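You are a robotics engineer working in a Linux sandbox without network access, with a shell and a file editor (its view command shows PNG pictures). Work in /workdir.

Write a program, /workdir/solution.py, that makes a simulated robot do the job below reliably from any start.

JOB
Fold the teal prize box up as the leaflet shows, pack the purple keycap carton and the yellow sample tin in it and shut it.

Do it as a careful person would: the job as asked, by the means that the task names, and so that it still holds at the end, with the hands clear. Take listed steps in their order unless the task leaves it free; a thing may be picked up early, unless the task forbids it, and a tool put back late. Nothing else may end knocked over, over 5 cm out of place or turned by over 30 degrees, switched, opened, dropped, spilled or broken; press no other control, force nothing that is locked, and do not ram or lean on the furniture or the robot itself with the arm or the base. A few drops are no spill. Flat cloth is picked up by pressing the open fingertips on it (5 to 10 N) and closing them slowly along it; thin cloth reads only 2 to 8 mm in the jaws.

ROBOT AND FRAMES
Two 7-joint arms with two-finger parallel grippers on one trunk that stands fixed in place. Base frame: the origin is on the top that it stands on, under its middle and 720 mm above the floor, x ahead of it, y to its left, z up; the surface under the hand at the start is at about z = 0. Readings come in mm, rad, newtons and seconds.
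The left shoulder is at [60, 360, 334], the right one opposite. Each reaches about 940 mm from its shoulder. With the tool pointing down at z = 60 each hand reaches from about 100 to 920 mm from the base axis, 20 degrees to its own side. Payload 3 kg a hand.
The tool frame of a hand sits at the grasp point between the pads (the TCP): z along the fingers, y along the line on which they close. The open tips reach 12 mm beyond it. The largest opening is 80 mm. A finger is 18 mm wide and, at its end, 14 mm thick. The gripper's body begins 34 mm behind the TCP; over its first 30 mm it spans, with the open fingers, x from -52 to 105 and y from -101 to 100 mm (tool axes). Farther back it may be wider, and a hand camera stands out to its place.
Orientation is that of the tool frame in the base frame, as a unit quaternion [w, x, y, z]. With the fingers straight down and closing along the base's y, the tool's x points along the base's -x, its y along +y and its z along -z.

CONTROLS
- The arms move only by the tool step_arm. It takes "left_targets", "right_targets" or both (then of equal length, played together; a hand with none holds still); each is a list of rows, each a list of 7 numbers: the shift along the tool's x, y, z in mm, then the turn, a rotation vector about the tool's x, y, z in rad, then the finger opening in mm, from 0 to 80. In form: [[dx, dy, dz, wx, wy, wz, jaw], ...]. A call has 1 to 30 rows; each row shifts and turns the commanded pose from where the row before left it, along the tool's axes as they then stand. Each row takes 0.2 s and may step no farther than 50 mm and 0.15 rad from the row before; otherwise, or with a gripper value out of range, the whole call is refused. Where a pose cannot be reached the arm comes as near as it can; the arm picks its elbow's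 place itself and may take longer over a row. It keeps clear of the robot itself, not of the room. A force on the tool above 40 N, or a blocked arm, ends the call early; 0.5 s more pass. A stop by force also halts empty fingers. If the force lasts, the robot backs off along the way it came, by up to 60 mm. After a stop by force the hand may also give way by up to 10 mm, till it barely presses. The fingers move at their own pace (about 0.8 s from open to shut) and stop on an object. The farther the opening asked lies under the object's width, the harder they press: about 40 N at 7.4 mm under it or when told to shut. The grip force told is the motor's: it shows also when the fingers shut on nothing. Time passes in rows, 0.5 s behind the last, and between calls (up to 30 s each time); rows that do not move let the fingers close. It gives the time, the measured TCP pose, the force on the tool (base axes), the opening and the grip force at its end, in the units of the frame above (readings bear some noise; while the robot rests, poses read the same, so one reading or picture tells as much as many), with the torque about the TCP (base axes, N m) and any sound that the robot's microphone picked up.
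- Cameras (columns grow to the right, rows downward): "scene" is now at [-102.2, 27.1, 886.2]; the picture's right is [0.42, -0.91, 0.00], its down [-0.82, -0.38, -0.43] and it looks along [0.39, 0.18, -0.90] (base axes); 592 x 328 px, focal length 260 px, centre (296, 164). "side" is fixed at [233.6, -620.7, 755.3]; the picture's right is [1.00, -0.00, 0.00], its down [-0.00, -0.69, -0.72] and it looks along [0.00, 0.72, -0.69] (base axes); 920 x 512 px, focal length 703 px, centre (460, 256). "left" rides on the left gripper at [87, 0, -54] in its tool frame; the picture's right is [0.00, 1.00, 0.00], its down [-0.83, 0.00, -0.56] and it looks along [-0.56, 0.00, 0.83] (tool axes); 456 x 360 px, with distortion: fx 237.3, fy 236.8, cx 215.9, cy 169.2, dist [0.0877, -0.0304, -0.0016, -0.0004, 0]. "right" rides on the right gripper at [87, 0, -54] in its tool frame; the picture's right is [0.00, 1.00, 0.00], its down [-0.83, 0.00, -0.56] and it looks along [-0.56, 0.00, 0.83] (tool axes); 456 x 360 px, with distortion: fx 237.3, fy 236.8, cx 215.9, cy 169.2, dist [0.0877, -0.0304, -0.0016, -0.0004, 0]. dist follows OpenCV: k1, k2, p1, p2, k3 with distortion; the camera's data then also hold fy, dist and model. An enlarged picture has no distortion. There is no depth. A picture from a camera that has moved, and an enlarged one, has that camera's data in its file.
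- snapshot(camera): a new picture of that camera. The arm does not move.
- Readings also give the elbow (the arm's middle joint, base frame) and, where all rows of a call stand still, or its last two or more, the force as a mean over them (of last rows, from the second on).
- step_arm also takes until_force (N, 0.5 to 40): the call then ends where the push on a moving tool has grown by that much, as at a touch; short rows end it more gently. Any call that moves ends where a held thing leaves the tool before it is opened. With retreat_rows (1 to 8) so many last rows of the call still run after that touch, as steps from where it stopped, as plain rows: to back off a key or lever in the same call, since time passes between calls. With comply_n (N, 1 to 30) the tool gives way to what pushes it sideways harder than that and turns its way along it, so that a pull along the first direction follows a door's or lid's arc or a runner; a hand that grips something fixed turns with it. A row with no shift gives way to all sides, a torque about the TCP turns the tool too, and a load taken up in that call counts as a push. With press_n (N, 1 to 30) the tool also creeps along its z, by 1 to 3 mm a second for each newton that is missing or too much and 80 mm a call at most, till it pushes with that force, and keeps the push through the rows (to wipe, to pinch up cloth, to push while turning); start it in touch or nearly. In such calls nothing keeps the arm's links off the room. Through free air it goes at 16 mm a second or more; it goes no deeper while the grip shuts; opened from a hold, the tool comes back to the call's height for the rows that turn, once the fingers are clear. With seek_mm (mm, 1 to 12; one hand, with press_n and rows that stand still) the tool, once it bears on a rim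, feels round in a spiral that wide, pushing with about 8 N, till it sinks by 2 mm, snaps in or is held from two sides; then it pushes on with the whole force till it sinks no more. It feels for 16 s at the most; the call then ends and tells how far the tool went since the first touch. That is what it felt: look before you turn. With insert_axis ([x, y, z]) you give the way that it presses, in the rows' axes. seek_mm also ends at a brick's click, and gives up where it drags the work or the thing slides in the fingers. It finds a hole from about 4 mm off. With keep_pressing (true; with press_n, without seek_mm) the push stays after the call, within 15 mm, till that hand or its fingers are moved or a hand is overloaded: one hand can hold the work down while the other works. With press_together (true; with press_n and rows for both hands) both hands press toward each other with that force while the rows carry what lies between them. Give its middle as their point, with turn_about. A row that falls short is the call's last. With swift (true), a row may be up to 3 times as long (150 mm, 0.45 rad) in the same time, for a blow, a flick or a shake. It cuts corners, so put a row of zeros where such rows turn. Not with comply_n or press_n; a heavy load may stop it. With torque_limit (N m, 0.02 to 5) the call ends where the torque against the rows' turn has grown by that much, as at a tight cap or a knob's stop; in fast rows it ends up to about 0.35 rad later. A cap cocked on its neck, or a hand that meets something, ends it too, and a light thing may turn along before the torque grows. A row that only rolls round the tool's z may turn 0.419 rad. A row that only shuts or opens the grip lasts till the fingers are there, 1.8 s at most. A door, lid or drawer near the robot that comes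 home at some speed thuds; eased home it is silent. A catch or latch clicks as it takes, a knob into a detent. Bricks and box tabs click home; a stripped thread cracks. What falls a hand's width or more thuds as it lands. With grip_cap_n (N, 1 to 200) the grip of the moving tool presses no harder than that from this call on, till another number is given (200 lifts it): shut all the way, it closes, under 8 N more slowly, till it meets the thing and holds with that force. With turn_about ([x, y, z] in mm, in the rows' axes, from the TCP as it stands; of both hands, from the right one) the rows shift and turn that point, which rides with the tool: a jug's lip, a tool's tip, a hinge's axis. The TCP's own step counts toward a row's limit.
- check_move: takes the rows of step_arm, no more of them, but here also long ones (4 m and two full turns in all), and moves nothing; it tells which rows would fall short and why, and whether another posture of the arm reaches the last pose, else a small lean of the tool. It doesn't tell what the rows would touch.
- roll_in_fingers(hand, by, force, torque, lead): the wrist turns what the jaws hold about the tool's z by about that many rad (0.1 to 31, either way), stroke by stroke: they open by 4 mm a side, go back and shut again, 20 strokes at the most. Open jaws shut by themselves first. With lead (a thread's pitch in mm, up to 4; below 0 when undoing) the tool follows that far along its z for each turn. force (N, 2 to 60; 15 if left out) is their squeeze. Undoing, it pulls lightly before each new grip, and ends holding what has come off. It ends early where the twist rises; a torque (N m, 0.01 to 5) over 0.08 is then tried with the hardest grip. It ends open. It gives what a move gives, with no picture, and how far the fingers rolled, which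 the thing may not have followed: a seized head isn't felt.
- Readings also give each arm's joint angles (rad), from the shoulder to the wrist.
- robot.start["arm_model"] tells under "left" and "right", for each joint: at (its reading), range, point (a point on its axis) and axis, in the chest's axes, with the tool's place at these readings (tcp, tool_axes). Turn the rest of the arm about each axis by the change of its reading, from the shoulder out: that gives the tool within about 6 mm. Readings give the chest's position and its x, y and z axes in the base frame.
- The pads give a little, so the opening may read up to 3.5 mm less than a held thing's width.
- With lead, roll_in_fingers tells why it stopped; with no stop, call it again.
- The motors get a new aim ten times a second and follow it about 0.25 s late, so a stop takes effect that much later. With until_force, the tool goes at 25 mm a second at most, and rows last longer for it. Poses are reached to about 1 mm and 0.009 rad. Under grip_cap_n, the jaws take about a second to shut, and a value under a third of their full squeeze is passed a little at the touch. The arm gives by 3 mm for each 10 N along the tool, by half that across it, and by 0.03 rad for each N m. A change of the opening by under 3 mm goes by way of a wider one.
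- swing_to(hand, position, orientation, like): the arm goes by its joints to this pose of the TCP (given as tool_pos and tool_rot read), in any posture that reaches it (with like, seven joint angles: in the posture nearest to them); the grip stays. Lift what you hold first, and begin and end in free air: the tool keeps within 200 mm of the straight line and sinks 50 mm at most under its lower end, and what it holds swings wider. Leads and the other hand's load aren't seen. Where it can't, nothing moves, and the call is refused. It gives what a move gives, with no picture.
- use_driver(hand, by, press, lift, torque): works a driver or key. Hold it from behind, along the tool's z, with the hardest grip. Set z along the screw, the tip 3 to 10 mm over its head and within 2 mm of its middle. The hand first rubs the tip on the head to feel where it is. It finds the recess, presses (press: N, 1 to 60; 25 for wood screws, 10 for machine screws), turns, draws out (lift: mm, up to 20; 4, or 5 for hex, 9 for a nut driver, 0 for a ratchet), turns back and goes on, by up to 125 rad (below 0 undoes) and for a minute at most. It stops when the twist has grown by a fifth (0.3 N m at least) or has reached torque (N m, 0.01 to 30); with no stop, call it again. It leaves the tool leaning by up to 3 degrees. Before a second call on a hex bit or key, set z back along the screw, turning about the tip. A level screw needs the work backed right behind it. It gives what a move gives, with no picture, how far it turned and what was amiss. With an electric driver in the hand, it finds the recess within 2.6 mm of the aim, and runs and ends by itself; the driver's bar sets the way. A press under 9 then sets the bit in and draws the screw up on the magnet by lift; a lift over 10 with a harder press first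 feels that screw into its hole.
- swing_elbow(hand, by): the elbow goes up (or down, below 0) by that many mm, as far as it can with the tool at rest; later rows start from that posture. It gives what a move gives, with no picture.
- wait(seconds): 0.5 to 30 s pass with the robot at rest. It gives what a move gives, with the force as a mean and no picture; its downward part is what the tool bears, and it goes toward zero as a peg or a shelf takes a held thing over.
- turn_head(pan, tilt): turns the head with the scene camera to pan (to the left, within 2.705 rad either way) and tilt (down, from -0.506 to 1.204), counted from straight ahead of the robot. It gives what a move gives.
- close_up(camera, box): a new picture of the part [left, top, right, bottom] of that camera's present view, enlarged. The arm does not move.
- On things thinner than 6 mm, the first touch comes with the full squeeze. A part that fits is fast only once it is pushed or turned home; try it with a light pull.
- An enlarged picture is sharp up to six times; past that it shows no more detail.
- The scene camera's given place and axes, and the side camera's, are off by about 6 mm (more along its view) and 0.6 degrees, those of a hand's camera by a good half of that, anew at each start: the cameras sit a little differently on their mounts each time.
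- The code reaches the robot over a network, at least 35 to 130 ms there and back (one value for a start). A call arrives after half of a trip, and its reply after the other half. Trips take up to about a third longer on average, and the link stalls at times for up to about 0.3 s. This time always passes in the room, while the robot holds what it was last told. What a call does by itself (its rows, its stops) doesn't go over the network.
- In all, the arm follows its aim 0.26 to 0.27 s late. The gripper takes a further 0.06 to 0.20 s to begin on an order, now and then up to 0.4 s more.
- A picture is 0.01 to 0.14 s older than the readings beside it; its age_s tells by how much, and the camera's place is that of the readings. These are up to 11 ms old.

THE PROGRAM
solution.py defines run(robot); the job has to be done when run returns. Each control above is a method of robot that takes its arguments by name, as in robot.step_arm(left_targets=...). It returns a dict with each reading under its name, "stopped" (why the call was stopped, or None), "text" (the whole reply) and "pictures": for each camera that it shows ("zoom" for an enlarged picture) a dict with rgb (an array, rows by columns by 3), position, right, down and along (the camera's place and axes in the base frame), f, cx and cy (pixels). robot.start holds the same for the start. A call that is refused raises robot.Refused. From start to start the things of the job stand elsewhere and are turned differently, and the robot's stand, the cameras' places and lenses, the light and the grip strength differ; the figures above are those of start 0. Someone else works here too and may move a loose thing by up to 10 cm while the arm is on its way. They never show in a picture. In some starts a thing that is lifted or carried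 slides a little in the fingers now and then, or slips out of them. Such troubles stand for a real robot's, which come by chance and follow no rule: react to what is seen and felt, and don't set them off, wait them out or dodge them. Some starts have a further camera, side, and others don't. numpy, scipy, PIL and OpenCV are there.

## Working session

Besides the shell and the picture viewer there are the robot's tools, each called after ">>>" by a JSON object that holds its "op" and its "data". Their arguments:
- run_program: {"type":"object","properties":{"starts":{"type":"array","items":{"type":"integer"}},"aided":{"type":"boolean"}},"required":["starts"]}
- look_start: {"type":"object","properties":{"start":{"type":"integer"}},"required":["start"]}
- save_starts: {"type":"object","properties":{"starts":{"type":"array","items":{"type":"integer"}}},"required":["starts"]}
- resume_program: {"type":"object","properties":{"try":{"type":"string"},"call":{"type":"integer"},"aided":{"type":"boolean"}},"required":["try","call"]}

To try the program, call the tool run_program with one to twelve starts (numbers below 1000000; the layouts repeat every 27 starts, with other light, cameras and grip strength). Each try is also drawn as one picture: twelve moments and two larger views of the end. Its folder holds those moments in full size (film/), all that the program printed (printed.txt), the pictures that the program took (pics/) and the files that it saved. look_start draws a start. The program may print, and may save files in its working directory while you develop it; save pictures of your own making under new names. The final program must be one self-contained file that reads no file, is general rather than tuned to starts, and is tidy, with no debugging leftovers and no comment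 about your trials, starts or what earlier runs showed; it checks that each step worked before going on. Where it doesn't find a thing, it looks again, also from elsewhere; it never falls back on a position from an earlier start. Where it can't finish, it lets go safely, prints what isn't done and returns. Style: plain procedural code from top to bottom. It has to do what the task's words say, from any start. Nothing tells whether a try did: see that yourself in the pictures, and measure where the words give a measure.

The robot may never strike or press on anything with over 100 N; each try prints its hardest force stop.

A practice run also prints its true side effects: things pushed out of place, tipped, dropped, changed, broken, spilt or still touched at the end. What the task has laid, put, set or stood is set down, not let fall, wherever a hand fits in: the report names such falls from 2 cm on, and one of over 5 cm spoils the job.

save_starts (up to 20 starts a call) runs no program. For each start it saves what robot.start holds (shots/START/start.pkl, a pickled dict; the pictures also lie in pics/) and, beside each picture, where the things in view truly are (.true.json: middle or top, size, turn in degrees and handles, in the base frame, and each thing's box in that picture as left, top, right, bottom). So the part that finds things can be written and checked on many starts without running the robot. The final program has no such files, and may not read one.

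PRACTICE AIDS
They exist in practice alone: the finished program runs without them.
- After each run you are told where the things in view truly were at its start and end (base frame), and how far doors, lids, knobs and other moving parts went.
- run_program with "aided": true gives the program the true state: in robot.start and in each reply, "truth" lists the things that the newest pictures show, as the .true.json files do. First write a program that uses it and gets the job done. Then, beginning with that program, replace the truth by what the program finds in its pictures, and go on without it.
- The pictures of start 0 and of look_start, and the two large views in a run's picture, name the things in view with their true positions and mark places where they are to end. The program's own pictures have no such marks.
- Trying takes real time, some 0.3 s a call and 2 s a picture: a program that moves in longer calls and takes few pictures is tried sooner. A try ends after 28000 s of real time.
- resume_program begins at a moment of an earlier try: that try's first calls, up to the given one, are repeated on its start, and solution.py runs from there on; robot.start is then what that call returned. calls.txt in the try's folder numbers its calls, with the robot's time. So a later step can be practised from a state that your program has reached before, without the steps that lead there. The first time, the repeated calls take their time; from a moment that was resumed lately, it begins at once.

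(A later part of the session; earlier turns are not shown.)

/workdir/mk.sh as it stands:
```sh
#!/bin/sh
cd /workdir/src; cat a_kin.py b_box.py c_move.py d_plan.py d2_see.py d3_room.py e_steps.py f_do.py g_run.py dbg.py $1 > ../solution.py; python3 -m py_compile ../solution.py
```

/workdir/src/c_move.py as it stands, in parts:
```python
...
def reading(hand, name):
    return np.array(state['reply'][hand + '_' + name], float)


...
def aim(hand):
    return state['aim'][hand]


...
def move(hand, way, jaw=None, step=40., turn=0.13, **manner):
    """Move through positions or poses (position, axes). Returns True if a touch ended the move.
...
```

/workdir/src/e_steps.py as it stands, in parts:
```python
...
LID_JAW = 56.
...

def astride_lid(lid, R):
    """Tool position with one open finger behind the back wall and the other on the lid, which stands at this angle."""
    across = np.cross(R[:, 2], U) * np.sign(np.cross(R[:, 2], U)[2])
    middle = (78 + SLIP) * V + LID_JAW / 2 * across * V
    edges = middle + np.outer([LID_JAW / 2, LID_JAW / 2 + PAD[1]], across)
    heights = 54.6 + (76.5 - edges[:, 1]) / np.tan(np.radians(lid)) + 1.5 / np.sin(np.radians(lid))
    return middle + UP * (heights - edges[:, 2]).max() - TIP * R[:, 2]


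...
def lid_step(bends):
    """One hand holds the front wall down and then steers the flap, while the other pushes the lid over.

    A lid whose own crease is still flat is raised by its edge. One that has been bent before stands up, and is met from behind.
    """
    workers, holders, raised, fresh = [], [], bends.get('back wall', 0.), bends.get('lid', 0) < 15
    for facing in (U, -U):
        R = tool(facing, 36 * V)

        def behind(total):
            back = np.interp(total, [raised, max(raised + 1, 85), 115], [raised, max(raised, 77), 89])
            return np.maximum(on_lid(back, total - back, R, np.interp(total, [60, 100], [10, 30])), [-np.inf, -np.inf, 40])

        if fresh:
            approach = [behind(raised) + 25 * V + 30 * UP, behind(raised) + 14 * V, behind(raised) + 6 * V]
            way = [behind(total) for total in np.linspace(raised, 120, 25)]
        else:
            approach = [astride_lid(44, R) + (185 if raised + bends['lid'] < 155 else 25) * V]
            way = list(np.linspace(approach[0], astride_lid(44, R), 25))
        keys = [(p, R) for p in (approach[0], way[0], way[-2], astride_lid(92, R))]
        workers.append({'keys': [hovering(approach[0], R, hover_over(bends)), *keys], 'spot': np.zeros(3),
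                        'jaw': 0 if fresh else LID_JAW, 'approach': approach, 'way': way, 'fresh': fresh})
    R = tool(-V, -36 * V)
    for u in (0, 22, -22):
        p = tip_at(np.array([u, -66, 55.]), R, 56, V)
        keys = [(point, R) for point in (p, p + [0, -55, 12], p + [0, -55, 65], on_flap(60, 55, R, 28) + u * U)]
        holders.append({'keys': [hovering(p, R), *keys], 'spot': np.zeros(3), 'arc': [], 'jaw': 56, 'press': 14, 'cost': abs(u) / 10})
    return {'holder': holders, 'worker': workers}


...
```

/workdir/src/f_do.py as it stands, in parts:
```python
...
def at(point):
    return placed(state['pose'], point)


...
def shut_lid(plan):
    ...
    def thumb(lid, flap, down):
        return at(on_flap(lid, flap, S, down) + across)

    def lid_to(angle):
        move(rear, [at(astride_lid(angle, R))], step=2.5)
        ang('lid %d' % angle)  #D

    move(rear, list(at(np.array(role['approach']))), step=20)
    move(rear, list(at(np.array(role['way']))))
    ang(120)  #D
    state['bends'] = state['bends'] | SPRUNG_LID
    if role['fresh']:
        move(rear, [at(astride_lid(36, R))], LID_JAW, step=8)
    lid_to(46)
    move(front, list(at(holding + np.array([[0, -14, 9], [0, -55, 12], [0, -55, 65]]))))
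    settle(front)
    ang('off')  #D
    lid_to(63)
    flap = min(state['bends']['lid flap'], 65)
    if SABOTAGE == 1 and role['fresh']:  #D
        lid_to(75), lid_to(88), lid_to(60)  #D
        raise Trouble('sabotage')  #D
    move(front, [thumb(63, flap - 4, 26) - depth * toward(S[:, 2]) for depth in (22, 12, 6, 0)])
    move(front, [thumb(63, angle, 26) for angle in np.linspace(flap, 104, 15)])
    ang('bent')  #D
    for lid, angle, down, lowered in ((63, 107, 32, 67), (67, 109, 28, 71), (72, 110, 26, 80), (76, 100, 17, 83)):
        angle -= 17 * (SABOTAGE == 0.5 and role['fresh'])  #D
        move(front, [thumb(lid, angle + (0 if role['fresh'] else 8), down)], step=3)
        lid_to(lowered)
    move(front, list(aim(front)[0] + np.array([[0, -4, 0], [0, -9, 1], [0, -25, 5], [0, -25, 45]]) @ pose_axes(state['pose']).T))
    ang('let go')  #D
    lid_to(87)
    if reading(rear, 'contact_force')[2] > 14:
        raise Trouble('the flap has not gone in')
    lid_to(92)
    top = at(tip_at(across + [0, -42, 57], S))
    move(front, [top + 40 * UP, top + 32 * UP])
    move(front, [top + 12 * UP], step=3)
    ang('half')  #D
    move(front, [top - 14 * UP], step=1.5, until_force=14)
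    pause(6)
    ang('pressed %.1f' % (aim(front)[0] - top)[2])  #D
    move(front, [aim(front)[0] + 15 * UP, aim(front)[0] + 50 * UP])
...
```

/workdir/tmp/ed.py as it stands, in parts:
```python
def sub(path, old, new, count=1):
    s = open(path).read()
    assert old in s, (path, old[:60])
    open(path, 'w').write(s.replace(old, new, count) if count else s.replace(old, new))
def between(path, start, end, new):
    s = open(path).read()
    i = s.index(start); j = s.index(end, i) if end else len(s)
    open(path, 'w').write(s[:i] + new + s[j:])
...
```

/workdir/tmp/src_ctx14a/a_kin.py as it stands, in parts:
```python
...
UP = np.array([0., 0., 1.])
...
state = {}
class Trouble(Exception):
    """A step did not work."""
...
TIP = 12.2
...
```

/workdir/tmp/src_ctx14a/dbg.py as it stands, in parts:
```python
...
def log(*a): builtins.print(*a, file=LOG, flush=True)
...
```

>>> {"op": "run_program", "data": {"starts": [43,41], "aided": true}}

```text
start 43: the program ran to its end; ended at 2318 s after 1244 calls; force stops 2, the hardest at 57 N; side effects: none; picture: runs/083_start43/film.png
truly, at the start (base frame, mm): teal prize box middle [211.0, -172.0, 2.0], turned 151.0 degrees; purple keycap carton middle [149.0, 150.0, 16.0], turned 94.0 degrees; teal prize box inside top [210.0, -174.0, 3.0], turned 151.0 degrees; yellow sample tin middle [144.0, 232.0, 16.0], turned 94.0 degrees; leaflet middle [600.0, -290.0, 133.0], turned -82.0 degrees; teal prize box left side middle [312.0, -229.0, 2.0], turned to -0.0 degrees (shut 90.0, open 0.0); orange t-shirt middle [358.0, 269.0, 28.0]; teal prize box left front ear middle [362.0, -140.0, 2.0], turned to -0.0 degrees (shut 90.0, open 0.0); teal prize box left back ear middle [262.0,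 -319.0, 2.0], turned to 0.0 degrees (shut 90.0, open 0.0); teal t-shirt middle [606.0, -689.0, 28.0]; teal prize box left lid wing middle [202.0, -402.0, 2.0], turned to 0.0 degrees (shut 90.0, open 0.0); folded purple t-shirt middle [371.0, -681.0, 31.0], turned -89.0 degrees; folded purple t-shirt middle [364.0, -676.0, 10.0], turned -91.0 degrees; teal prize box front wall middle [262.0, -82.0, 2.0], turned to -0.0 degrees (shut 90.0, open 0.0); teal prize box back wall middle [160.0, -262.0, 2.0], turned to 0.0 degrees (shut 90.0, open 0.0)
truly, at the end (base frame, mm): teal prize box middle [541.0, 71.0, 2.0], turned 110.0 degrees; purple keycap carton middle [575.0, 38.0, 12.0], turned -70.0 degrees; teal prize box inside top [540.0, 70.0, 3.0], turned 110.0 degrees; yellow sample tin middle [544.0, 101.0, 12.0], turned 107.0 degrees; folded purple t-shirt middle [371.0, -681.0, 31.0], turned -89.0 degrees; folded purple t-shirt middle [364.0, -676.0, 10.0], turned -91.0 degrees
truly, parts that move: teal prize box left side turns from 90 (shut) to 0 (open) degrees: -0 at the start, -0 to 139.5 on the way, 89 at the end; teal prize box left front ear turns from 90 (shut) to 0 (open) degrees: -0 at the start, -9.9 to 142.1 on the way, 89.6 at the end; teal prize box left back ear turns from 90 (shut) to 0 (open) degrees: 0 at the start, -9.9 to 144 on the way, 82.8 at the end; teal prize box left lid wing turns from 90 (shut) to 0 (open) degrees: 0 at the start, 0 to 160.1 on the way, 95.2 at the end; teal prize box front wall turns from 90 (shut) to 0 (open) degrees: -0 at the start, -1.2 to 90.6 on the way, 89.5 at the end; teal prize box back wall turns from 90 (shut) to 0 (open) degrees: 0 at the start, -1.6 to 90.5 on the way, 24.2 at the end; teal prize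 box wall top turns from 90 (shut) to 0 (open) degrees: 0 at the start, -0.6 to 97.6 on the way, 86 at the end; teal prize box lid turns from 90 (shut) to 0 (open) degrees: 0 at the start, -1.2 to 130 on the way, 81.1 at the end
yellow sample tin: the arms have no free way
lid: the left hand was stopped, fell short or lost its hold
lid: the left hand was stopped, fell short or lost its hold
lid: the flap has not gone in
lid: the flap has not gone in
Looking again, since the box is not to be found.
Looking again, since a step would not work.
Not finished, since a step would not work. Not done: lid.

start 41: the program ran to its end; ended at 1544 s after 849 calls; force stops 1, the hardest at 43 N; side effects: none; picture: runs/083_start41/film.png
truly, at the start (base frame, mm): teal prize box middle [191.0, -94.0, 2.0], turned -105.0 degrees; purple keycap carton middle [203.0, 224.0, 16.0], turned -96.0 degrees; teal prize box inside top [193.0, -94.0, 3.0], turned -105.0 degrees; yellow sample tin middle [194.0, 143.0, 16.0], turned -96.0 degrees; leaflet middle [615.0, 3.0, 133.0], turned -89.0 degrees; teal prize box lid flap middle [476.0, -170.0, 2.0], turned to -0.0 degrees (shut 90.0, open 0.0); orange t-shirt middle [358.0, 419.0, 28.0]; teal prize box lid middle [386.0, -146.0, 2.0], turned to 0.0 degrees (shut 90.0, open 0.0); teal prize box left lid wing middle [416.0, -45.0, 2.0], turned to 0.0 degrees (shut 90.0, open 0.0); teal prize box right lid wing middle [362.0, -248.0, 2.0], turned to 0.0 degrees (shut 90.0, open 0.0); teal prize box back wall middle [291.0, -121.0, 2.0], turned to 0.0 degrees (shut 90.0, open 0.0)
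truly, at the end (base frame, mm): teal prize box middle [403.0, -153.0, 2.0], turned 0.0 degrees; purple keycap carton middle [364.0, -149.0, 12.0], turned -1.0 degrees; teal prize box inside top [403.0, -151.0, 3.0], turned 0.0 degrees; yellow sample tin middle [438.0, -146.0, 12.0], turned 179.0 degrees
truly, parts that move: teal prize box lid flap turns from 90 (shut) to 0 (open) degrees: -0 at the start, -0 to 112.5 on the way, 84 at the end; teal prize box lid turns from 90 (shut) to 0 (open) degrees: 0 at the start, -1 to 94.9 on the way, 94.9 at the end; teal prize box left lid wing turns from 90 (shut) to 0 (open) degrees: 0 at the start, 0 to 160.1 on the way, 92.4 at the end; teal prize box right lid wing turns from 90 (shut) to 0 (open) degrees: 0 at the start, 0 to 160.3 on the way, 93.1 at the end; teal prize box back wall turns from 90 (shut) to 0 (open) degrees: 0 at the start, -1.6 to 90.5 on the way, 87.8 at the end; teal prize box left side turns from 90 (shut) to 0 (open) degrees: -0 at the start, -0.1 to 141.7 on the way, 89.7 at the end; teal prize box left front ear turns from 90 (shut) to 0 (open) degrees: -0 at the start, -14.7 to 144.1 on the way, 89.6 at the end; teal prize box front wall turns from 90 (shut) to 0 (open) degrees: -0 at the start, -0.1 to 90.6 on the way, 89.5 at the end
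lid: the flap has not gone in
lid: the left hand was stopped, fell short or lost its hold
The box is folded, packed and shut.
```

```bash
cd /workdir; for s in 43 41; do ls -l --time-style=full-iso runs/083_start$s/look001.pkl runs/083_start$s/log.txt | cut -c30-; done; for s in 39 52 43 29 50 32; do ls -l --time-style=full-iso runs/082_start$s/look001.pkl runs/082_start$s/log.txt | cut -c30-; done; uptime; ps aux --sort=-%cpu | head -4 | cut -c1-150
```

```text
660 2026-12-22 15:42:12.384301960 +0000 runs/083_start43/log.txt
975 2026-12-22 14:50:23.428128612 +0000 runs/083_start43/look001.pkl
018 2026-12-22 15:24:32.216743711 +0000 runs/083_start41/log.txt
262 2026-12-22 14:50:10.076836320 +0000 runs/083_start41/look001.pkl
21 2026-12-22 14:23:40.528907705 +0000 runs/082_start39/log.txt
97 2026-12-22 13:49:25.372999999 +0000 runs/082_start39/look001.pkl
69 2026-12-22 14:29:28.400892082 +0000 runs/082_start52/log.txt
95 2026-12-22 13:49:27.164999919 +0000 runs/082_start52/look001.pkl
652 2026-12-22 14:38:17.569587198 +0000 runs/082_start43/log.txt
975 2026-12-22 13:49:43.348607508 +0000 runs/082_start43/look001.pkl
78 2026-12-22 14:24:49.772904595 +0000 runs/082_start29/log.txt
91 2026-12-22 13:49:27.356578068 +0000 runs/082_start29/look001.pkl
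65 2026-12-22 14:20:56.660915064 +0000 runs/082_start50/log.txt
86 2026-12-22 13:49:29.418660265 +0000 runs/082_start50/look001.pkl
12 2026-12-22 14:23:30.900908137 +0000 runs/082_start32/log.txt
33 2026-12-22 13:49:24.973155230 +0000 runs/082_start32/look001.pkl
 15:46:03 up  3:45,  0 users,  load average: 0.07, 0.13, 0.10
USER       PID %CPU %MEM    VSZ   RSS TTY      STAT START   TIME COMMAND
root         1  0.5  0.3  65628 13156 ?        S<Ll 12:00   1:17 /process_api --firecracker-init --addr 0.0.0.0:2024 --max-ws-buffer-size 32768 --bloc
root       441  0.5  0.0      0     0 ?        I    12:00   1:08 [kdamond.0]
```

```bash
cd /workdir; f() { sed -n '/^PLAN lid [0-9]/,$p' runs/$1/log.txt | grep -v swing | sed -E 's/LBE=[0-9]+ LFE=[0-9]+ //; s/RBE=[0-9]+ RFE=[0-9]+ //; s/FW=[0-9]+ IW=[0-9]+ //; s/LS=[0-9]+ //; s/RS=[0-9]+ //; s/array//g; s/  */ /g; s/ \{.(holder|worker).*//; s/\((left|right) hand\): //' | cut -c1-190; }; f 083_start41 | grep -B1 -E "^ > (bent|lid [678])|STOP row [0-9]+ the force on the tool pa|out of reach|^PRINT|^PLAN|^LOOK" | grep -v '^--' | head -90
```

```text
PLAN lid 21 t 1246.0 [ 400.8 -141.1 0. ]
 t1261 l [ 0.7 298.4 147.1] e [ 0.7 -0.7 0.1] F [ 0.6 -0.4 0.7] j 0.0 
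LOOK 49 hover pic 93 share 0.98 len 1834 moved [0.2 2. 0. ] err [ 0.1 -0. 0.1] 
 t1284 l [ 2.1 66.3 70.2] e [ 2.1 -0.3 0.2] F [0.8 0.5 3.1] j 55.9 
 > lid 63 BW=90 LLW=95 L=62 LF=58 RLW=95 WT=90 @[[401, -139, 2], 0, 0] 
 t1289 r [ 1. -68.2 99.7] e [1. 0.2 0.3] F [ 0.2 -3.7 1. ] j 56.2 
 > bent BW=85 LLW=95 L=70 LF=102 RLW=95 WT=90 @[[401, -140, 2], 0, 0] 
 t1291 l [ 1.9 67.2 68.1] e [1.9 0.6 1.6] F [0.9 2.8 4. ] j 55.6 
 > lid 67 BW=86 LLW=94 L=72 LF=84 RLW=95 WT=90 @[[401, -139, 2], 0, 0] 
 t1294 l [ 1. 66.8 65.3] e [1. 0.2 2. ] F [-0.9 3. 5.8] j 56.1 
 > lid 71 BW=86 LLW=94 L=74 LF=87 RLW=95 WT=90 @[[401, -139, 2], 0, 0] 
 t1296 l [ 1.1 66.8 62.9] e [1.1 0.2 6.3] F [-2. 4.1 14.8] j 56.5 
 > lid 80 BW=86 LLW=94 L=76 LF=90 RLW=95 WT=90 @[[401, -139, 1], 0, 0] 
 t1298 l [ 1.3 66.6 62.5] e [1.3 0. 8.1] F [-3.8 6.4 22.7] j 56.8 
 > lid 83 BW=86 LLW=94 L=76 LF=90 RLW=95 WT=90 @[[401, -139, 1], 0, 0] 
 t1300 l [ 1.7 66.5 62. ] e [ 1.7 -0.1 10.4] F [-3.2 3.2 26.7] j 56.9 
 > lid 87 BW=86 LLW=94 L=76 LF=89 RLW=95 WT=90 @[[401, -139, 1], 0, 0] 
PRINT lid: the flap has not gone in
 t1305 r [ 1.6 -103.3 240.5] e [ 1.9 -0.4 0.1] F [0.7 0.3 0.1] j 55.9 
LOOK 50 park pic 96 share 0.87 len 2660 moved [ 0.3 -14.6 -0.1] err [ 1.2 -0.7 -0. ] {'BW': (50, 49, 50.0), 'L': (50, 49, 44.4), 'LF': (56, 56, 59.1)}
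LOOK 51 park pic 97 share 0.80 len 4228 moved [ 0.5 -14.8 -0.1] err [ 1.4 -0.9 -0.1] {'BW': (50, 49, 50.0), 'L': (50, 49, 44.4), 'LF': (56, 56, 59.1)}
LOOK 52 park pic 104 share 0.89 len 15372 moved [ -1.3 -15.1 0.2] err [-0.4 -1.2 0.2] {'BW': (50, 49, 50.0), 'L': (50, 46, 44.4), 'LF': (56, 59, 59.1)}
PLAN lid 16 t 1350.3 [ 399.6 -155.2 0.2]
 t1368 l [ 0.5 251.6 235.6] e [ 0.5 0.1 -0.1] F [ 0.3 -0.1 -0.1] j 55.6 
LOOK 53 hover pic 106 share 0.97 len 952 moved [ 0.1 1.2 -0.4] err [-0.3 -0. -0.2] 
 t1387 l [ 0.9 66.9 82.2] e [ 0.9 0.4 12.2] F [-3.1 2.8 28.7] j 54.0 
 > lid 63 BW=84 LLW=94 L=61 LF=59 RLW=94 WT=90 @[[401, -153, 1], 0, 0] 
 t1392 r [ 0.5 -68.7 97.4] e [ 0.5 -0.3 -2. ] F [ 0.3 -8.4 -4.1] j 55.9 
 > bent BW=83 LLW=94 L=61 LF=72 RLW=94 WT=90 @[[401, -154, 1], 0, 0] 
 t1395 l [ 2.5 68.8 80.3] e [ 2.5 2.3 13.8] F [-4.7 7. 32.4] j 56.1 
 > lid 67 BW=83 LLW=94 L=61 LF=83 RLW=94 WT=90 @[[402, -155, 1], 0, 0] 
 t1397 l [ 2.9 68.2 79.7] e [ 2.9 1.7 16.4] F [-5.2 6.6 38.4] j 54.6 
 > lid 71 BW=83 LLW=93 L=62 LF=86 RLW=94 WT=90 @[[402, -155, 1], 0, 0] 
 t1398 r [ 0.3 -65. 76.5] e [ 0.3 1.7 -1.3] F [ 0.1 -1.2 0.4] j 56.0 
 t1399 l [ 2.9 67.7 78.2] e [0. 0. 0.] F [-1.5 0.8 1.8] j 56.8 STOP row 2 the force on the tool passed its limit a 
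PRINT lid: the left hand was stopped, fell short or lost its hold
 t1402 r [ 1.3 -65.3 241. ] e [ 0.9 -0.1 -1.7] F [-0.6 0.9 -0.3] j 56.0 
LOOK 54 park pic 109 share 0.92 len 2310 moved [ 3.5 -3.8 -0. ] err [ 0.2 -2.5 -0. ] {'BW': (42, 43, 45.9), 'L': (50, 48, 41.9), 'LF': (56, 55, 59.2)}
LOOK 55 park pic 110 share 0.91 len 4046 moved [ 3.7 -3.8 -0. ] err [ 0.4 -2.5 -0. ] {'BW': (42, 43, 45.9), 'L': (50, 48, 41.9), 'LF': (56, 56, 59.2)}
LOOK 56 park pic 117 share 0.94 len 16254 moved [ 1.9 -2.8 -0. ] err [-1.4 -1.4 -0. ] {'BW': (42, 45, 45.9), 'L': (50, 43, 41.9), 'LF': (56, 58, 59.2)}
PLAN lid 10 t 1446.3 [ 400.9 -156.4 -0. ]
 t1469 l [ -0.1 251.4 238.7] e [-0.1 -0.1 0.7] F [0.2 0.7 0.5] j 55.5 
LOOK 57 hover pic 119 share 0.99 len 1246 moved [ 0.4 0.2 -0.4] err [-1.7 -0.2 -0.4] 
 t1489 l [ 0.3 67.3 81.7] e [ 0.3 0.8 11.7] F [ 0.4 2.5 28.6] j 54.2 
 > lid 63 BW=83 LLW=92 L=62 LF=59 RLW=93 WT=90 @[[403, -156, 1], 0, 0] 
 t1494 r [-22.5 -69. 101.3] e [-0.5 -0.5 1.9] F [-0.7 -3. 0.4] j 56.2 
 > bent BW=85 LLW=92 L=69 LF=96 RLW=93 WT=90 @[[403, -155, 2], 0, 0] 
 t1496 l [ 0.6 68.1 69.4] e [0.6 1.6 2.9] F [-0.7 4.7 6.1] j 55.9 
 > lid 67 BW=85 LLW=92 L=71 LF=109 RLW=93 WT=90 @[[403, -154, 2], 0, 0] 
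 t1498 l [ 0.4 68. 67.3] e [0.4 1.5 4. ] F [0.5 2.6 8.3] j 56.1 
 > lid 71 BW=85 LLW=92 L=72 LF=110 RLW=93 WT=90 @[[403, -154, 2], 0, 0] 
 t1501 l [ 0.5 67.7 61.3] e [0.5 1.2 4.7] F [-0.7 4.9 10.5] j 56.4 
 > lid 80 BW=86 LLW=92 L=78 LF=112 RLW=93 WT=90 @[[403, -153, 1], 0, 0] 
 t1503 l [ 0.4 67.9 58.2] e [0.4 1.4 3.8] F [0.4 1.4 6.7] j 56.4 
 > lid 83 BW=87 LLW=92 L=82 LF=93 RLW=93 WT=90 @[[403, -153, 2], -1, 0] 
 t1505 l [ 0.5 67.2 53.6] e [0.5 0.7 2. ] F [-1. -0. 3.2] j 56.0 
 > lid 87 BW=87 LLW=92 L=87 LF=91 RLW=93 WT=90 @[[403, -153, 2], 0, 0] 
 t1529 r [-23.4 -79.5 115. ] e [-1.4 0.6 0.1] F [-0.1 -0.2 0.1] j 55.9 
LOOK 58 park pic 122 share 0.97 len 3080 moved [ 2.2 2.6 -0.4] err [ 0.3 -0.7 -0.6] {'BW': (89, 89, 87.8), 'L': (93, 93, 94.9), 'LF': (85, 85, 84.0)}
 proof 50480
PRINT The box is folded, packed and shut.
```

```bash
cd /workdir; cat > lid.sh <<'E'
#!/bin/sh
sed -n '/^PLAN lid [0-9]/,$p' runs/$1/log.txt | grep -v swing | sed -E 's/LBE=[0-9]+ LFE=[0-9]+ //; s/RBE=[0-9]+ RFE=[0-9]+ //; s/FW=[0-9]+ IW=[0-9]+ //; s/LS=[0-9]+ //; s/RS=[0-9]+ //; s/array//g; s/  */ /g; s/ \{.(holder|worker).*//; s/\((left|right) hand\): //' | cut -c1-${2:-170}
E
chmod +x lid.sh; ./lid.sh 083_start41 | grep -E "> (120|lid 46|off)"; ./lid.sh 083_start43 | grep -B1 -E "^ > (120|bent|lid (46|63|71|80|87))|STOP row [0-9]+ the force on the tool pa|out of reach|^PRINT|^PLAN|^SLIDE" | grep -v '^--' | head -64
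```

```text
 > 120 BW=90 LLW=95 L=29 LF=59 RLW=95 WT=90 @[[401, -139, 2], 0, 0] 
 > lid 46 BW=90 LLW=95 L=46 LF=59 RLW=95 WT=90 @[[401, -139, 2], 0, 0] 
 > off BW=90 LLW=95 L=46 LF=59 RLW=95 WT=90 @[[401, -139, 2], 0, 0] 
 > 120 BW=82 LLW=94 L=55 LF=59 RLW=95 WT=90 @[[400, -153, 2], 0, 0] 
 > lid 46 BW=81 LLW=94 L=58 LF=59 RLW=95 WT=90 @[[400, -153, 2], 0, 0] 
 > off BW=81 LLW=94 L=58 LF=59 RLW=94 WT=90 @[[400, -153, 2], 0, 0] 
 > 120 BW=82 LLW=93 L=55 LF=59 RLW=94 WT=90 @[[403, -156, 2], 0, 0] 
 > lid 46 BW=81 LLW=93 L=58 LF=59 RLW=94 WT=90 @[[403, -156, 2], 0, 0] 
 > off BW=81 LLW=93 L=58 LF=59 RLW=94 WT=90 @[[403, -156, 2], 0, 0] 
PLAN lid 17 t 1403.4 [ 339.1 -278. -0.2]
 t1431 l [ -0.5 42. 156. ] e [-0.5 0.9 1.4] F [1.2 0.5 0.7] j 0.2 
 > 120 BW=90 LLW=95 L=28 LF=59 RLW=95 WT=89 @[[340, -276, 2], 0, 0] 
 t1436 l [-1. 66.3 92.8] e [-1. -0.3 1.5] F [-0.2 -0. 2. ] j 55.9 
 > lid 46 BW=90 LLW=95 L=45 LF=59 RLW=95 WT=89 @[[340, -276, 2], 0, 0] 
 t1440 l [-0.8 66.6 72.4] e [-0.8 0. 2.4] F [ 0.6 -0.8 2.5] j 55.6 
 > lid 63 BW=90 LLW=95 L=60 LF=59 RLW=95 WT=89 @[[340, -276, 2], 0, 0] 
 t1444 r [ -0.4 -70.1 100.5] e [-0.4 -1.7 1.1] F [-1.1 -2.9 1. ] j 55.4 
 > bent BW=89 LLW=95 L=63 LF=103 RLW=95 WT=89 @[[340, -276, 2], 0, 0] 
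 t1449 l [-0.9 66.9 67.2] e [-0.9 0.3 3.9] F [0.9 3.5 4.7] j 56.1 
 > lid 71 BW=86 LLW=95 L=72 LF=86 RLW=95 WT=89 @[[339, -275, 2], 0, 0] 
 t1452 l [-0.7 65.9 63.2] e [-0.7 -0.7 6.6] F [-2.2 4.7 11.3] j 56.8 
 > lid 80 BW=87 LLW=95 L=75 LF=88 RLW=95 WT=89 @[[340, -275, 2], 0, 0] 
 t1456 l [-0.4 66.1 54.1] e [-0.4 -0.5 2.5] F [-1. -0.4 3.3] j 56.0 
 > lid 87 BW=87 LLW=95 L=86 LF=49 RLW=95 WT=89 @[[340, -275, 2], 0, 0] 
 proof 8456
PLAN lid 24 t 1489.7 [ 339.5 -276.4 -0.4]
 t1512 r [ 22.2 -80.7 66.6] e [ 0.2 -0.6 0. ] F [-2.6 1. 15. ] j 55.6 
 t1513 l [ 1.5 89.8 128.4] e [0. 0. 0.] F [-1.3 3.3 3.9] j 58.7 STOP row 3 the force on the tool passed its limit a 
PRINT lid: the left hand was stopped, fell short or lost its hold
LOOK 72 park pic 133 share 0.80 len 14000 moved [-1.1 -0.3 -0.1] err [ 0. -0.8 -0.3] {'L': (42, 44, 56.1)}
PLAN lid 12 t 1561.6 [ 339.4 -276.6 -0.2]
 t1604 l [-1.1 69.6 95. ] e [-1.1 3.1 -0. ] F [0.2 1.2 0.3] j 56.4 
 > 120 BW=80 LLW=94 L=56 LF=1 RLW=94 WT=89 @[[341, -279, 2], 0, 0] 
 t1605 l [-0.6 67.9 93.4] e [-0.6 1.4 2.1] F [-1.2 0.3 2.7] j 56.7 
 > lid 46 BW=80 LLW=94 L=57 LF=1 RLW=94 WT=89 @[[341, -279, 2], 0, 0] 
 t1609 l [ 0.4 66.3 82.2] e [ 0.4 -0.2 12.2] F [-1.6 -0. 24.9] j 58.9 
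 > lid 63 BW=83 LLW=93 L=60 LF=1 RLW=95 WT=89 @[[341, -279, 1], 0, 0] 
 t1614 r [ 3.7 -71.9 102. ] e [ 3.7 -3.5 2.6] F [ 0.4 -7.5 5.5] j 55.2 
 > bent BW=85 LLW=93 L=73 LF=-8 RLW=95 WT=89 @[[342, -273, 4], 0, 2] 
 t1618 l [-0.6 70.3 65.2] e [-0.6 3.8 1.9] F [-0.7 6.6 3.1] j 57.2 
 > lid 71 BW=86 LLW=92 L=81 LF=-44 RLW=94 WT=89 @[[341, -271, 2], 0, 0] 
 t1621 l [-0. 70.4 57.4] e [-0. 3.9 0.8] F [0.6 5.9 1.6] j 56.9 
 > lid 80 BW=87 LLW=92 L=85 LF=-48 RLW=94 WT=89 @[[342, -270, 2], 0, 0] 
 t1625 l [-0.3 67.8 57.5] e [-0.3 1.3 5.9] F [-0.4 1.4 10. ] j 57.7 
 > lid 87 BW=89 LLW=92 L=79 LF=-42 RLW=94 WT=89 @[[341, -272, 2], 0, 0] 
 proof 13720
PLAN lid 0 t 1658.7 [ 340.6 -274.8 -0.4]
 t1683 r [ 0.6 -81.4 67. ] e [ 0.6 -1.2 0. ] F [-2.1 -0.1 15.7] j 55.6 
 t1684 l [ 10.5 89.1 131.8] e [0. 0. 0.] F [1.7 1.2 6.5] j 56.7 STOP row 3 the force on the tool passed its limit a 
PRINT lid: the left hand was stopped, fell short or lost its hold
PLACE [520. 40. 100.] score 18 effort 703 room 20 free 6463 good 48
SLIDE left left side 16 [400. 20. 102.5]
LOOK 88 park pic 153 share 0.94 len 1960 moved [-2.5 2.1 -1.4] err [-2.7 1.1 -1.9] 
SLIDE left front wall 7 [520. 40. 100.]
LOOK 90 park pic 155 share 0.96 len 2016 moved [-2. 0.7 -1.1] err [-3.9 1. -1.1] 
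PLAN lid 18 t 1807.2 [519.8 38.7 99.3]
 t1834 r [-0.5 68.3 95.4] e [-0.5 1.8 0.4] F [0.6 2.2 0.1] j 55.3 
 > 120 BW=66 LLW=127 L=74 LF=6 RLW=120 WT=88 @[[520, 42, 4], 100, 2] 
 t1835 r [-0.8 67.4 92.4] e [-0.8 0.9 1.1] F [1. 1.9 0.2] j 55.3 
 > lid 46 BW=68 LLW=129 L=74 LF=6 RLW=120 WT=88 @[[520, 42, 2], 100, 1] 
 t1839 r [-1.3 68.2 72.6] e [-1.3 1.7 2.6] F [-0.1 2.6 5.1] j 55.9 
 > lid 63 BW=38 LLW=133 L=106 LF=6 RLW=116 WT=88 @[[539, 45, 2], 100, 0] 
 t1844 l [ 21.5 -68.6 98.9] e [-0.5 -0.2 -0.5] F [ 0.6 0.8 -0.4] j 56.7 
 > bent BW=37 LLW=133 L=107 LF=6 RLW=116 WT=88 @[[540, 45, 2], 100, 0] 
 t1848 r [-0.4 68.8 64.9] e [-0.4 2.3 1.6] F [0.1 1.5 5.1] j 55.9 
 > lid 71 BW=28 LLW=136 L=116 LF=6 RLW=114 WT=88 @[[544, 47, 2], 100, 0] 
 t1851 r [-0. 69.9 58.8] e [-0. 3.4 2.2] F [0.8 1. 4.7] j 55.9 
 > lid 80 BW=21 LLW=140 L=123 LF=6 RLW=113 WT=88 @[[546, 47, 2], 100, 0] 
 t1856 r [-0.1 69.9 55.3] e [-0.1 3.3 3.7] F [0.9 2.4 9.1] j 55.9 
 > lid 87 BW=17 LLW=143 L=127 LF=6 RLW=112 WT=88 @[[547, 48, 2], 100, 0] 
PLACE [560. 80. 110.] score 17 effort 57 room 20 free 7859 good 12
SLIDE left front wall 3 [560. 80. 110.]
LOOK 95 park pic 162 share 0.87 len 1694 moved [-0. -1.5 -0.9] err [-4.1 -1. -0.9] 
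```

```bash
cd /workdir; PYTHONPATH=tmp python3 - <<'E'
from ed import *
between(f, "    for lid, angle, down, lowered in ((63, 107", "    move(front, list(aim(front)[0] + np.array([[0, -4, 0]", """    for lid, angle, down in ((63, 109, 32), (67, 112, 28)):
        angle -= 20 * (SABOTAGE == 0.5 and role['fresh'])  #D
        move(front, [thumb(lid, angle, down)], step=3)
        lid_to(lid + 4)
    for angle in (114, 121, 128):
        angle -= 20 * (SABOTAGE == 0.5 and role['fresh'] and angle == 114)  #D
        move(front, [thumb(72, angle, 26)], step=3)
        lid_to(80)
        move(front, [thumb(76, 100, 17)], step=3)
        lid_to(83)
        if reading(rear, 'contact_force')[2] < 12:
            break
        lid_to(71)
    else:
        raise Trouble('the flap does not go in')
""")
sub(f, """    if reading(rear, 'contact_force')[2] > 14:
        raise Trouble('the flap has not gone in')
""", "")
sub(f, """    def lid_to(angle):
        move(rear, [at(astride_lid(angle, R))], step=2.5)
""", """    def lid_to(angle, jaw=LID_JAW):
        move(rear, [at(astride_lid(angle, R, jaw))], jaw, step=2.5)
""")
sub(f, "    lid_to(46)\n", "    lid_to(46, state['jaw'][rear])\n")
sub(f, "    lid_to(63)\n    flap =", "    lid_to(63, state['jaw'][rear])\n    lid_to(63)\n    flap =")
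sub(e, '''def astride_lid(lid, R):
    """Tool position with one open finger behind the back wall and the other on the lid, which stands at this angle."""
''', '''def astride_lid(lid, R, jaw=LID_JAW):
    """Tool position with one open finger on the lid, which stands at this angle, and the other behind the back wall.

    With a wider jaw, the latter stands off the wall.
    """
''')
sub(e, "    return middle + UP * (heights - edges[:, 2]).max() - TIP * R[:, 2]\n", "    return middle + UP * (heights - edges[:, 2]).max() - TIP * R[:, 2] - (jaw - LID_JAW) / 2 * across\n")
sub(e, """            approach = [astride_lid(44, R) + (185 if raised + bends['lid'] < 155 else 25) * V]
            way = list(np.linspace(approach[0], astride_lid(44, R), 25))
""", """            approach = [astride_lid(44, R, 80) + (175 if raised + bends['lid'] < 155 else 15) * V]
            way = list(np.linspace(approach[0], astride_lid(44, R, 80), 25))
""")
sub(e, "'jaw': 0 if fresh else LID_JAW,", "'jaw': 0 if fresh else 80,")
E
sed -n '/^def shut_lid/,$p' src/f_do.py; cat > src/x_mix.py <<'E'
_run = run
def run(robot):
    global SABOTAGE
    SABOTAGE = [0.5, 1, False, False][int(robot.start['right_tool_pos'][0] * 10) % 4]
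    log('SABOTAGE', SABOTAGE)
    _run(robot)
E
./mk.sh x_mix.py; cat tmp/lk.py | head -30
```

```text
def shut_lid(plan):
    """Push the lid over from behind, back the box up, steer the flap in from the front, and press the lid home."""
    role, rear, front = plan['worker'], plan['worker']['hand'], plan['holder']['hand']
    R, (holding, S) = role['keys'][-1][1], plan['holder']['keys'][1]
    across = holding[0] * U

    def thumb(lid, flap, down):
        return at(on_flap(lid, flap, S, down) + across)

    def lid_to(angle, jaw=LID_JAW):
        move(rear, [at(astride_lid(angle, R, jaw))], jaw, step=2.5)
        ang('lid %d' % angle)  #D

    move(rear, list(at(np.array(role['approach']))), step=20)
    move(rear, list(at(np.array(role['way']))))
    ang(120)  #D
    state['bends'] = state['bends'] | SPRUNG_LID
    if role['fresh']:
        move(rear, [at(astride_lid(36, R))], LID_JAW, step=8)
    lid_to(46, state['jaw'][rear])
    move(front, list(at(holding + np.array([[0, -14, 9], [0, -55, 12], [0, -55, 65]]))))
    settle(front)
    ang('off')  #D
    lid_to(63, state['jaw'][rear])
    lid_to(63)
    flap = min(state['bends']['lid flap'], 65)
    if SABOTAGE == 1 and role['fresh']:  #D
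        lid_to(75), lid_to(88), lid_to(60)  #D
        raise Trouble('sabotage')  #D
    move(front, [thumb(63, flap - 4, 26) - depth * toward(S[:, 2]) for depth in (22, 12, 6, 0)])
    move(front, [thumb(63, angle, 26) for angle in np.linspace(flap, 104, 15)])
    ang('bent')  #D
    for lid, angle, down in ((63, 109, 32), (67, 112, 28)):
        angle -= 20 * (SABOTAGE == 0.5 and role['fresh'])  #D
        move(front, [thumb(lid, angle, down)], step=3)
        lid_to(lid + 4)
    for angle in (114, 121, 128):
        angle -= 20 * (SABOTAGE == 0.5 and role['fresh'] and angle == 114)  #D
        move(front, [thumb(72, angle, 26)], step=3)
        lid_to(80)
        move(front, [thumb(76, 100, 17)], step=3)
        lid_to(83)
        if reading(rear, 'contact_force')[2] < 12:
            break
        lid_to(71)
    else:
        raise Trouble('the flap does not go in')
    move(front, list(aim(front)[0] + np.array([[0, -4, 0], [0, -9, 1], [0, -25, 5], [0, -25, 45]]) @ pose_axes(state['pose']).T))
    ang('let go')  #D
    lid_to(87)
    lid_to(92)
    top = at(tip_at(across + [0, -42, 57], S))
    move(front, [top + 40 * UP, top + 32 * UP])
    move(front, [top + 12 * UP], step=3)
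    ang('half')  #D
    move(front, [top - 14 * UP], step=1.5, until_force=14)
    pause(6)
    ang('pressed %.1f' % (aim(front)[0] - top)[2])  #D
    move(front, [aim(front)[0] + 15 * UP, aim(front)[0] + 50 * UP])
    move(rear, [aim(rear)[0] + 5 * UP] * 4)
    move(rear, [aim(rear)[0] + (toward(V) + UP) * shift for shift in (3, 8, 25)])
    ang('clear')  #D
import sys,pickle,os
exec(open('/workdir/tmp/draw.py').read())
def getlook(run,n):
    d=pickle.load(open(f'/workdir/runs/{run}/look{n:03d}.pkl','rb'))
    state.update({k:d[k] for k in ('pose','bends','mounts','whites')},heights=d['heights'].astype(float),held=None)
    views=[]
    for cam,reply,rd in d['raw']:
        state['reply']=rd; views.append(G['_view_of'](cam,reply))
    G['TRUE'].clear(); G['TRUE'].update(d['true']); return d,views
def show(views,fits,path='/workdir/tmp/m.png'):
    ims=[]
    for v in views:
        im=v['rgb'].clip(0,255).astype('u1')[...,::-1].copy(); im[~v['clear']]//=2
        for (pose,b),c in zip(fits,((0,0,255),(0,255,255),(255,0,255))):
            for name,(R,t) in panel_frames(b).items():
                cv2.polylines(im,[project(v,placed(pose,PANELS[name]['outline']@R.T+t))[0].round().astype('i4')],True,c,1)
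        ims.append(cv2.resize(im,None,fx=360/im.shape[0],fy=360/im.shape[0],interpolation=cv2.INTER_AREA))
    cv2.imwrite(path,np.hstack(ims))
if __name__=='__main__':
    d,views=getlook(sys.argv[1],int(sys.argv[2]))
    tb={n:a for n,a in true_bends().items() if n in PANELS}
    print({short(n):a for n,a in tb.items()},'\n',{short(n):round(float(a)) for n,a in d['bends'].items()},d['outcome'])
    show(views,[(d['pose'],d['bends']|(d['outcome'] or {})),(true_pose(),tb)])
```

```bash
cd /workdir; ls; cat mk.sh; cat fin.sh; wc -l src/*.py; cat src/x_mix.py; free -m; nproc
```

```text
__pycache__
arm.py
d.sh
exp.py
fake.py
feas.py
feas1.py
fin.sh
fk.sh
geo.py
k2.py
kin.py
l.sh
last.sh
lg.sh
lib0.py
lid.sh
maps.py
mk.sh
mont.py
ov.py
pics
pr.py
pr2.py
prim.py
runs
s.sh
shots
solution.py
src
start0
t.py
tmp
vis.py
xl.sh
xr.sh
#!/bin/sh
cd /workdir/src; cat a_kin.py b_box.py c_move.py d_plan.py d2_see.py d3_room.py e_steps.py f_do.py g_run.py dbg.py $1 > ../solution.py; python3 -m py_compile ../solution.py
#!/bin/sh
# final build, without the debugging layer
cd /workdir/src; cat a_kin.py b_box.py c_move.py d_plan.py d2_see.py d3_room.py e_steps.py f_do.py g_run.py | grep -v '#D$' > ${1:-../solution.py}; python3 -m py_compile ${1:-../solution.py}
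   137 src/a_kin.py
    70 src/b_box.py
   161 src/c_move.py
   240 src/d2_see.py
   234 src/d3_room.py
   251 src/d_plan.py
    59 src/dbg.py
   378 src/e_steps.py
   423 src/f_do.py
   213 src/g_run.py
    23 src/truth_room.py
    85 src/x_common.py
    29 src/x_exp.py
    23 src/x_jam.py
     6 src/x_mix.py
    36 src/x_roll.py
     1 src/x_sab.py
     1 src/x_sab2.py
  2370 total
_run = run
def run(robot):
    global SABOTAGE
    SABOTAGE = [0.5, 1, False, False][int(robot.start['right_tool_pos'][0] * 10) % 4]
    log('SABOTAGE', SABOTAGE)
    _run(robot)
               total        used        free      shared  buff/cache   available
Mem:            3984         260        3776          13         143        3724
Swap:              0           0           0
2
```

```bash
cd /workdir; cat src/dbg.py; grep -n "SABOTAGE" src/*.py; (setsid nohup sh -c 'while true; do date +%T; ps -eo pid,rss,pcpu,cmd --sort=-rss | head -14 | cut -c1-120; free -m | head -2; sleep 60; done' > tmp/mon.txt 2>&1 &) ; sleep 1; echo started
```

```text
# ---- debugging layer
import time, pickle, builtins
np.set_printoptions(precision=1, suppress=True, linewidth=200)
LOG = open('log.txt', 'w')
FULL = open('full.txt', 'w')
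TRUE = {}
SPLIT = 5
SABOTAGE = False
def log(*a): builtins.print(*a, file=LOG, flush=True)
def print(*a): log('PRINT', *a); builtins.print(*a)
def absorb(reply):
    for t in reply.get('truth') or []: TRUE[t['name'].replace('teal prize box', '').strip()] = t
_note = note
def note(reply):
    builtins.print(reply['text'], '\n', file=FULL, flush=True)
    absorb(reply)
    return _note(reply)
_view_of = view_of
def view_of(camera, reply):
    absorb(reply); state['npic'] = state.get('npic', 0) + 1
    return dict(_view_of(camera, reply), raw=(camera, {'pictures': reply['pictures']}, {k: v for k, v in state['reply'].items() if 'joint a' in k or 'opening' in k}))
def true_bends():
    return {n: t['now'] for n, t in TRUE.items() if 'now' in t}
def true_pose():
    b = TRUE['']; return np.array([b['centre'][0], b['centre'][1], np.radians(b['yaw'])])
def short(n): return ''.join(w[0] for w in n.split()).upper()
def angles():
    if '' not in TRUE: return ''
    return ' '.join(f"{short(n)}={a:.0f}" for n, a in sorted(true_bends().items()) if abs(a) > 0.4) + ' @' + str([TRUE[''].get(k) for k in ('centre', 'yaw', 'tilt')]).replace('.0', '')
def trace_move(hand, p, reply):
    B = pose_axes(state.get('pose', np.zeros(3))).T; m = tool_pose(hand)[0]; c = state.get('pose', np.zeros(3)) * [1, 1, 0]
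    extra = [l[:130] for l in reply['text'].split('\n') if l and not l.startswith(('left_', 'right_', 'chest', 'head', 't:', 'stopped', 'stops so', 'left joints', 'right joints')) and 'changed by as' not in l]
    stop = 'STOP ' + str(reply['stopped'])[11:70] if reply['stopped'] else ''
    log(f"  t{reply['t']:.0f} {hand[0]}", B @ (m - c), 'e', B @ (m - p), 'F', B @ reading(hand, 'contact_force'), 'j', reply[hand + '_opening'], stop, extra or '')
def trace_swing(hand, q, reply):
    d = np.abs(joints(hand) - q).max()
    log(f"  t{reply['t']:.0f} {hand[0]} swing dq {d:.2f} e", tool_pose(hand)[0] - aim(hand)[0], reply['stopped'] or '')
def ang(text=''): log('    >', text, angles(), state['reply'].get('sound') or '')
def pose_error(pose, true):
    return np.append(((pose - true) * [1, 1, 0] @ pose_axes(true))[:2], np.degrees(wrapped(pose[2] - true[2])))
def dump(kind, views, **more):
    state['ndump'] = state.get('ndump', 0) + 1
    pickle.dump(dict(kind=kind, raw=[v['raw'] for v in views], true=dict(TRUE), **{k: state[k] for k in ('pose', 'bends', 'mounts', 'whites')},
                     heights=state['heights'].astype('f2'), **more), open('look%03d.pkl' % state['ndump'], 'wb'))
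    return state['ndump']
def trace_look(kind, fit, views, outcome=None):
    err = pose_error(fit['pose'], true_pose()) if '' in TRUE else ''
    log('LOOK', dump(kind, views, outcome=outcome), kind, 'pic', state['npic'], 'share %.2f len %d' % (fit['share'], fit['length']), 'moved', pose_error(fit['pose'], state['pose']), 'err', err,
        {short(n): (round(float(a)), round(float(fit['bends'][n])), true_bends().get(n)) for n, a in (outcome or {}).items()} or '')
def trace_prize(name, seen, views):
    t = TRUE.get(name); err = pose_error(seen, np.array([*t['centre'][:2], np.radians(t['yaw'])])) if t and seen is not None else seen
    log('PRIZE', dump(name, views), name, 'score %.2f' % state.get('score', 0), 'err', err)
def trace_plan(name, score, plan):
    log('PLAN', name, round(score), 't', state['reply']['t'], state['pose'] * [1, 1, 57.3], {r: (plan[r]['hand'], plan[r]['spot'].round(), plan[r]['keys'][1][1][:, 0], plan[r]['keys'][1][1][:, 2]) for r in plan})
def trace_route(case):
    log('NOROUTE', case[0], [q.round(2).tolist() for q in case[1:]])
    pickle.dump((case, {k: state.get(k) for k in ('pose', 'bends', 'heights', 'table top', 'prizes', 'board')}), open('route%d.pkl' % (time.time() * 100 % 1e7), 'wb'))
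src/dbg.py:10:SABOTAGE = False
src/f_do.py:388:    if SABOTAGE == 1 and role['fresh']:  #D
src/f_do.py:395:        angle -= 20 * (SABOTAGE == 0.5 and role['fresh'])  #D
src/f_do.py:399:        angle -= 20 * (SABOTAGE == 0.5 and role['fresh'] and angle == 114)  #D
src/x_mix.py:3:    global SABOTAGE
src/x_mix.py:4:    SABOTAGE = [0.5, 1, False, False][int(robot.start['right_tool_pos'][0] * 10) % 4]
src/x_mix.py:5:    log('SABOTAGE', SABOTAGE)
src/x_sab.py:1:SABOTAGE = True
src/x_sab2.py:1:SABOTAGE = 0.5
started
```

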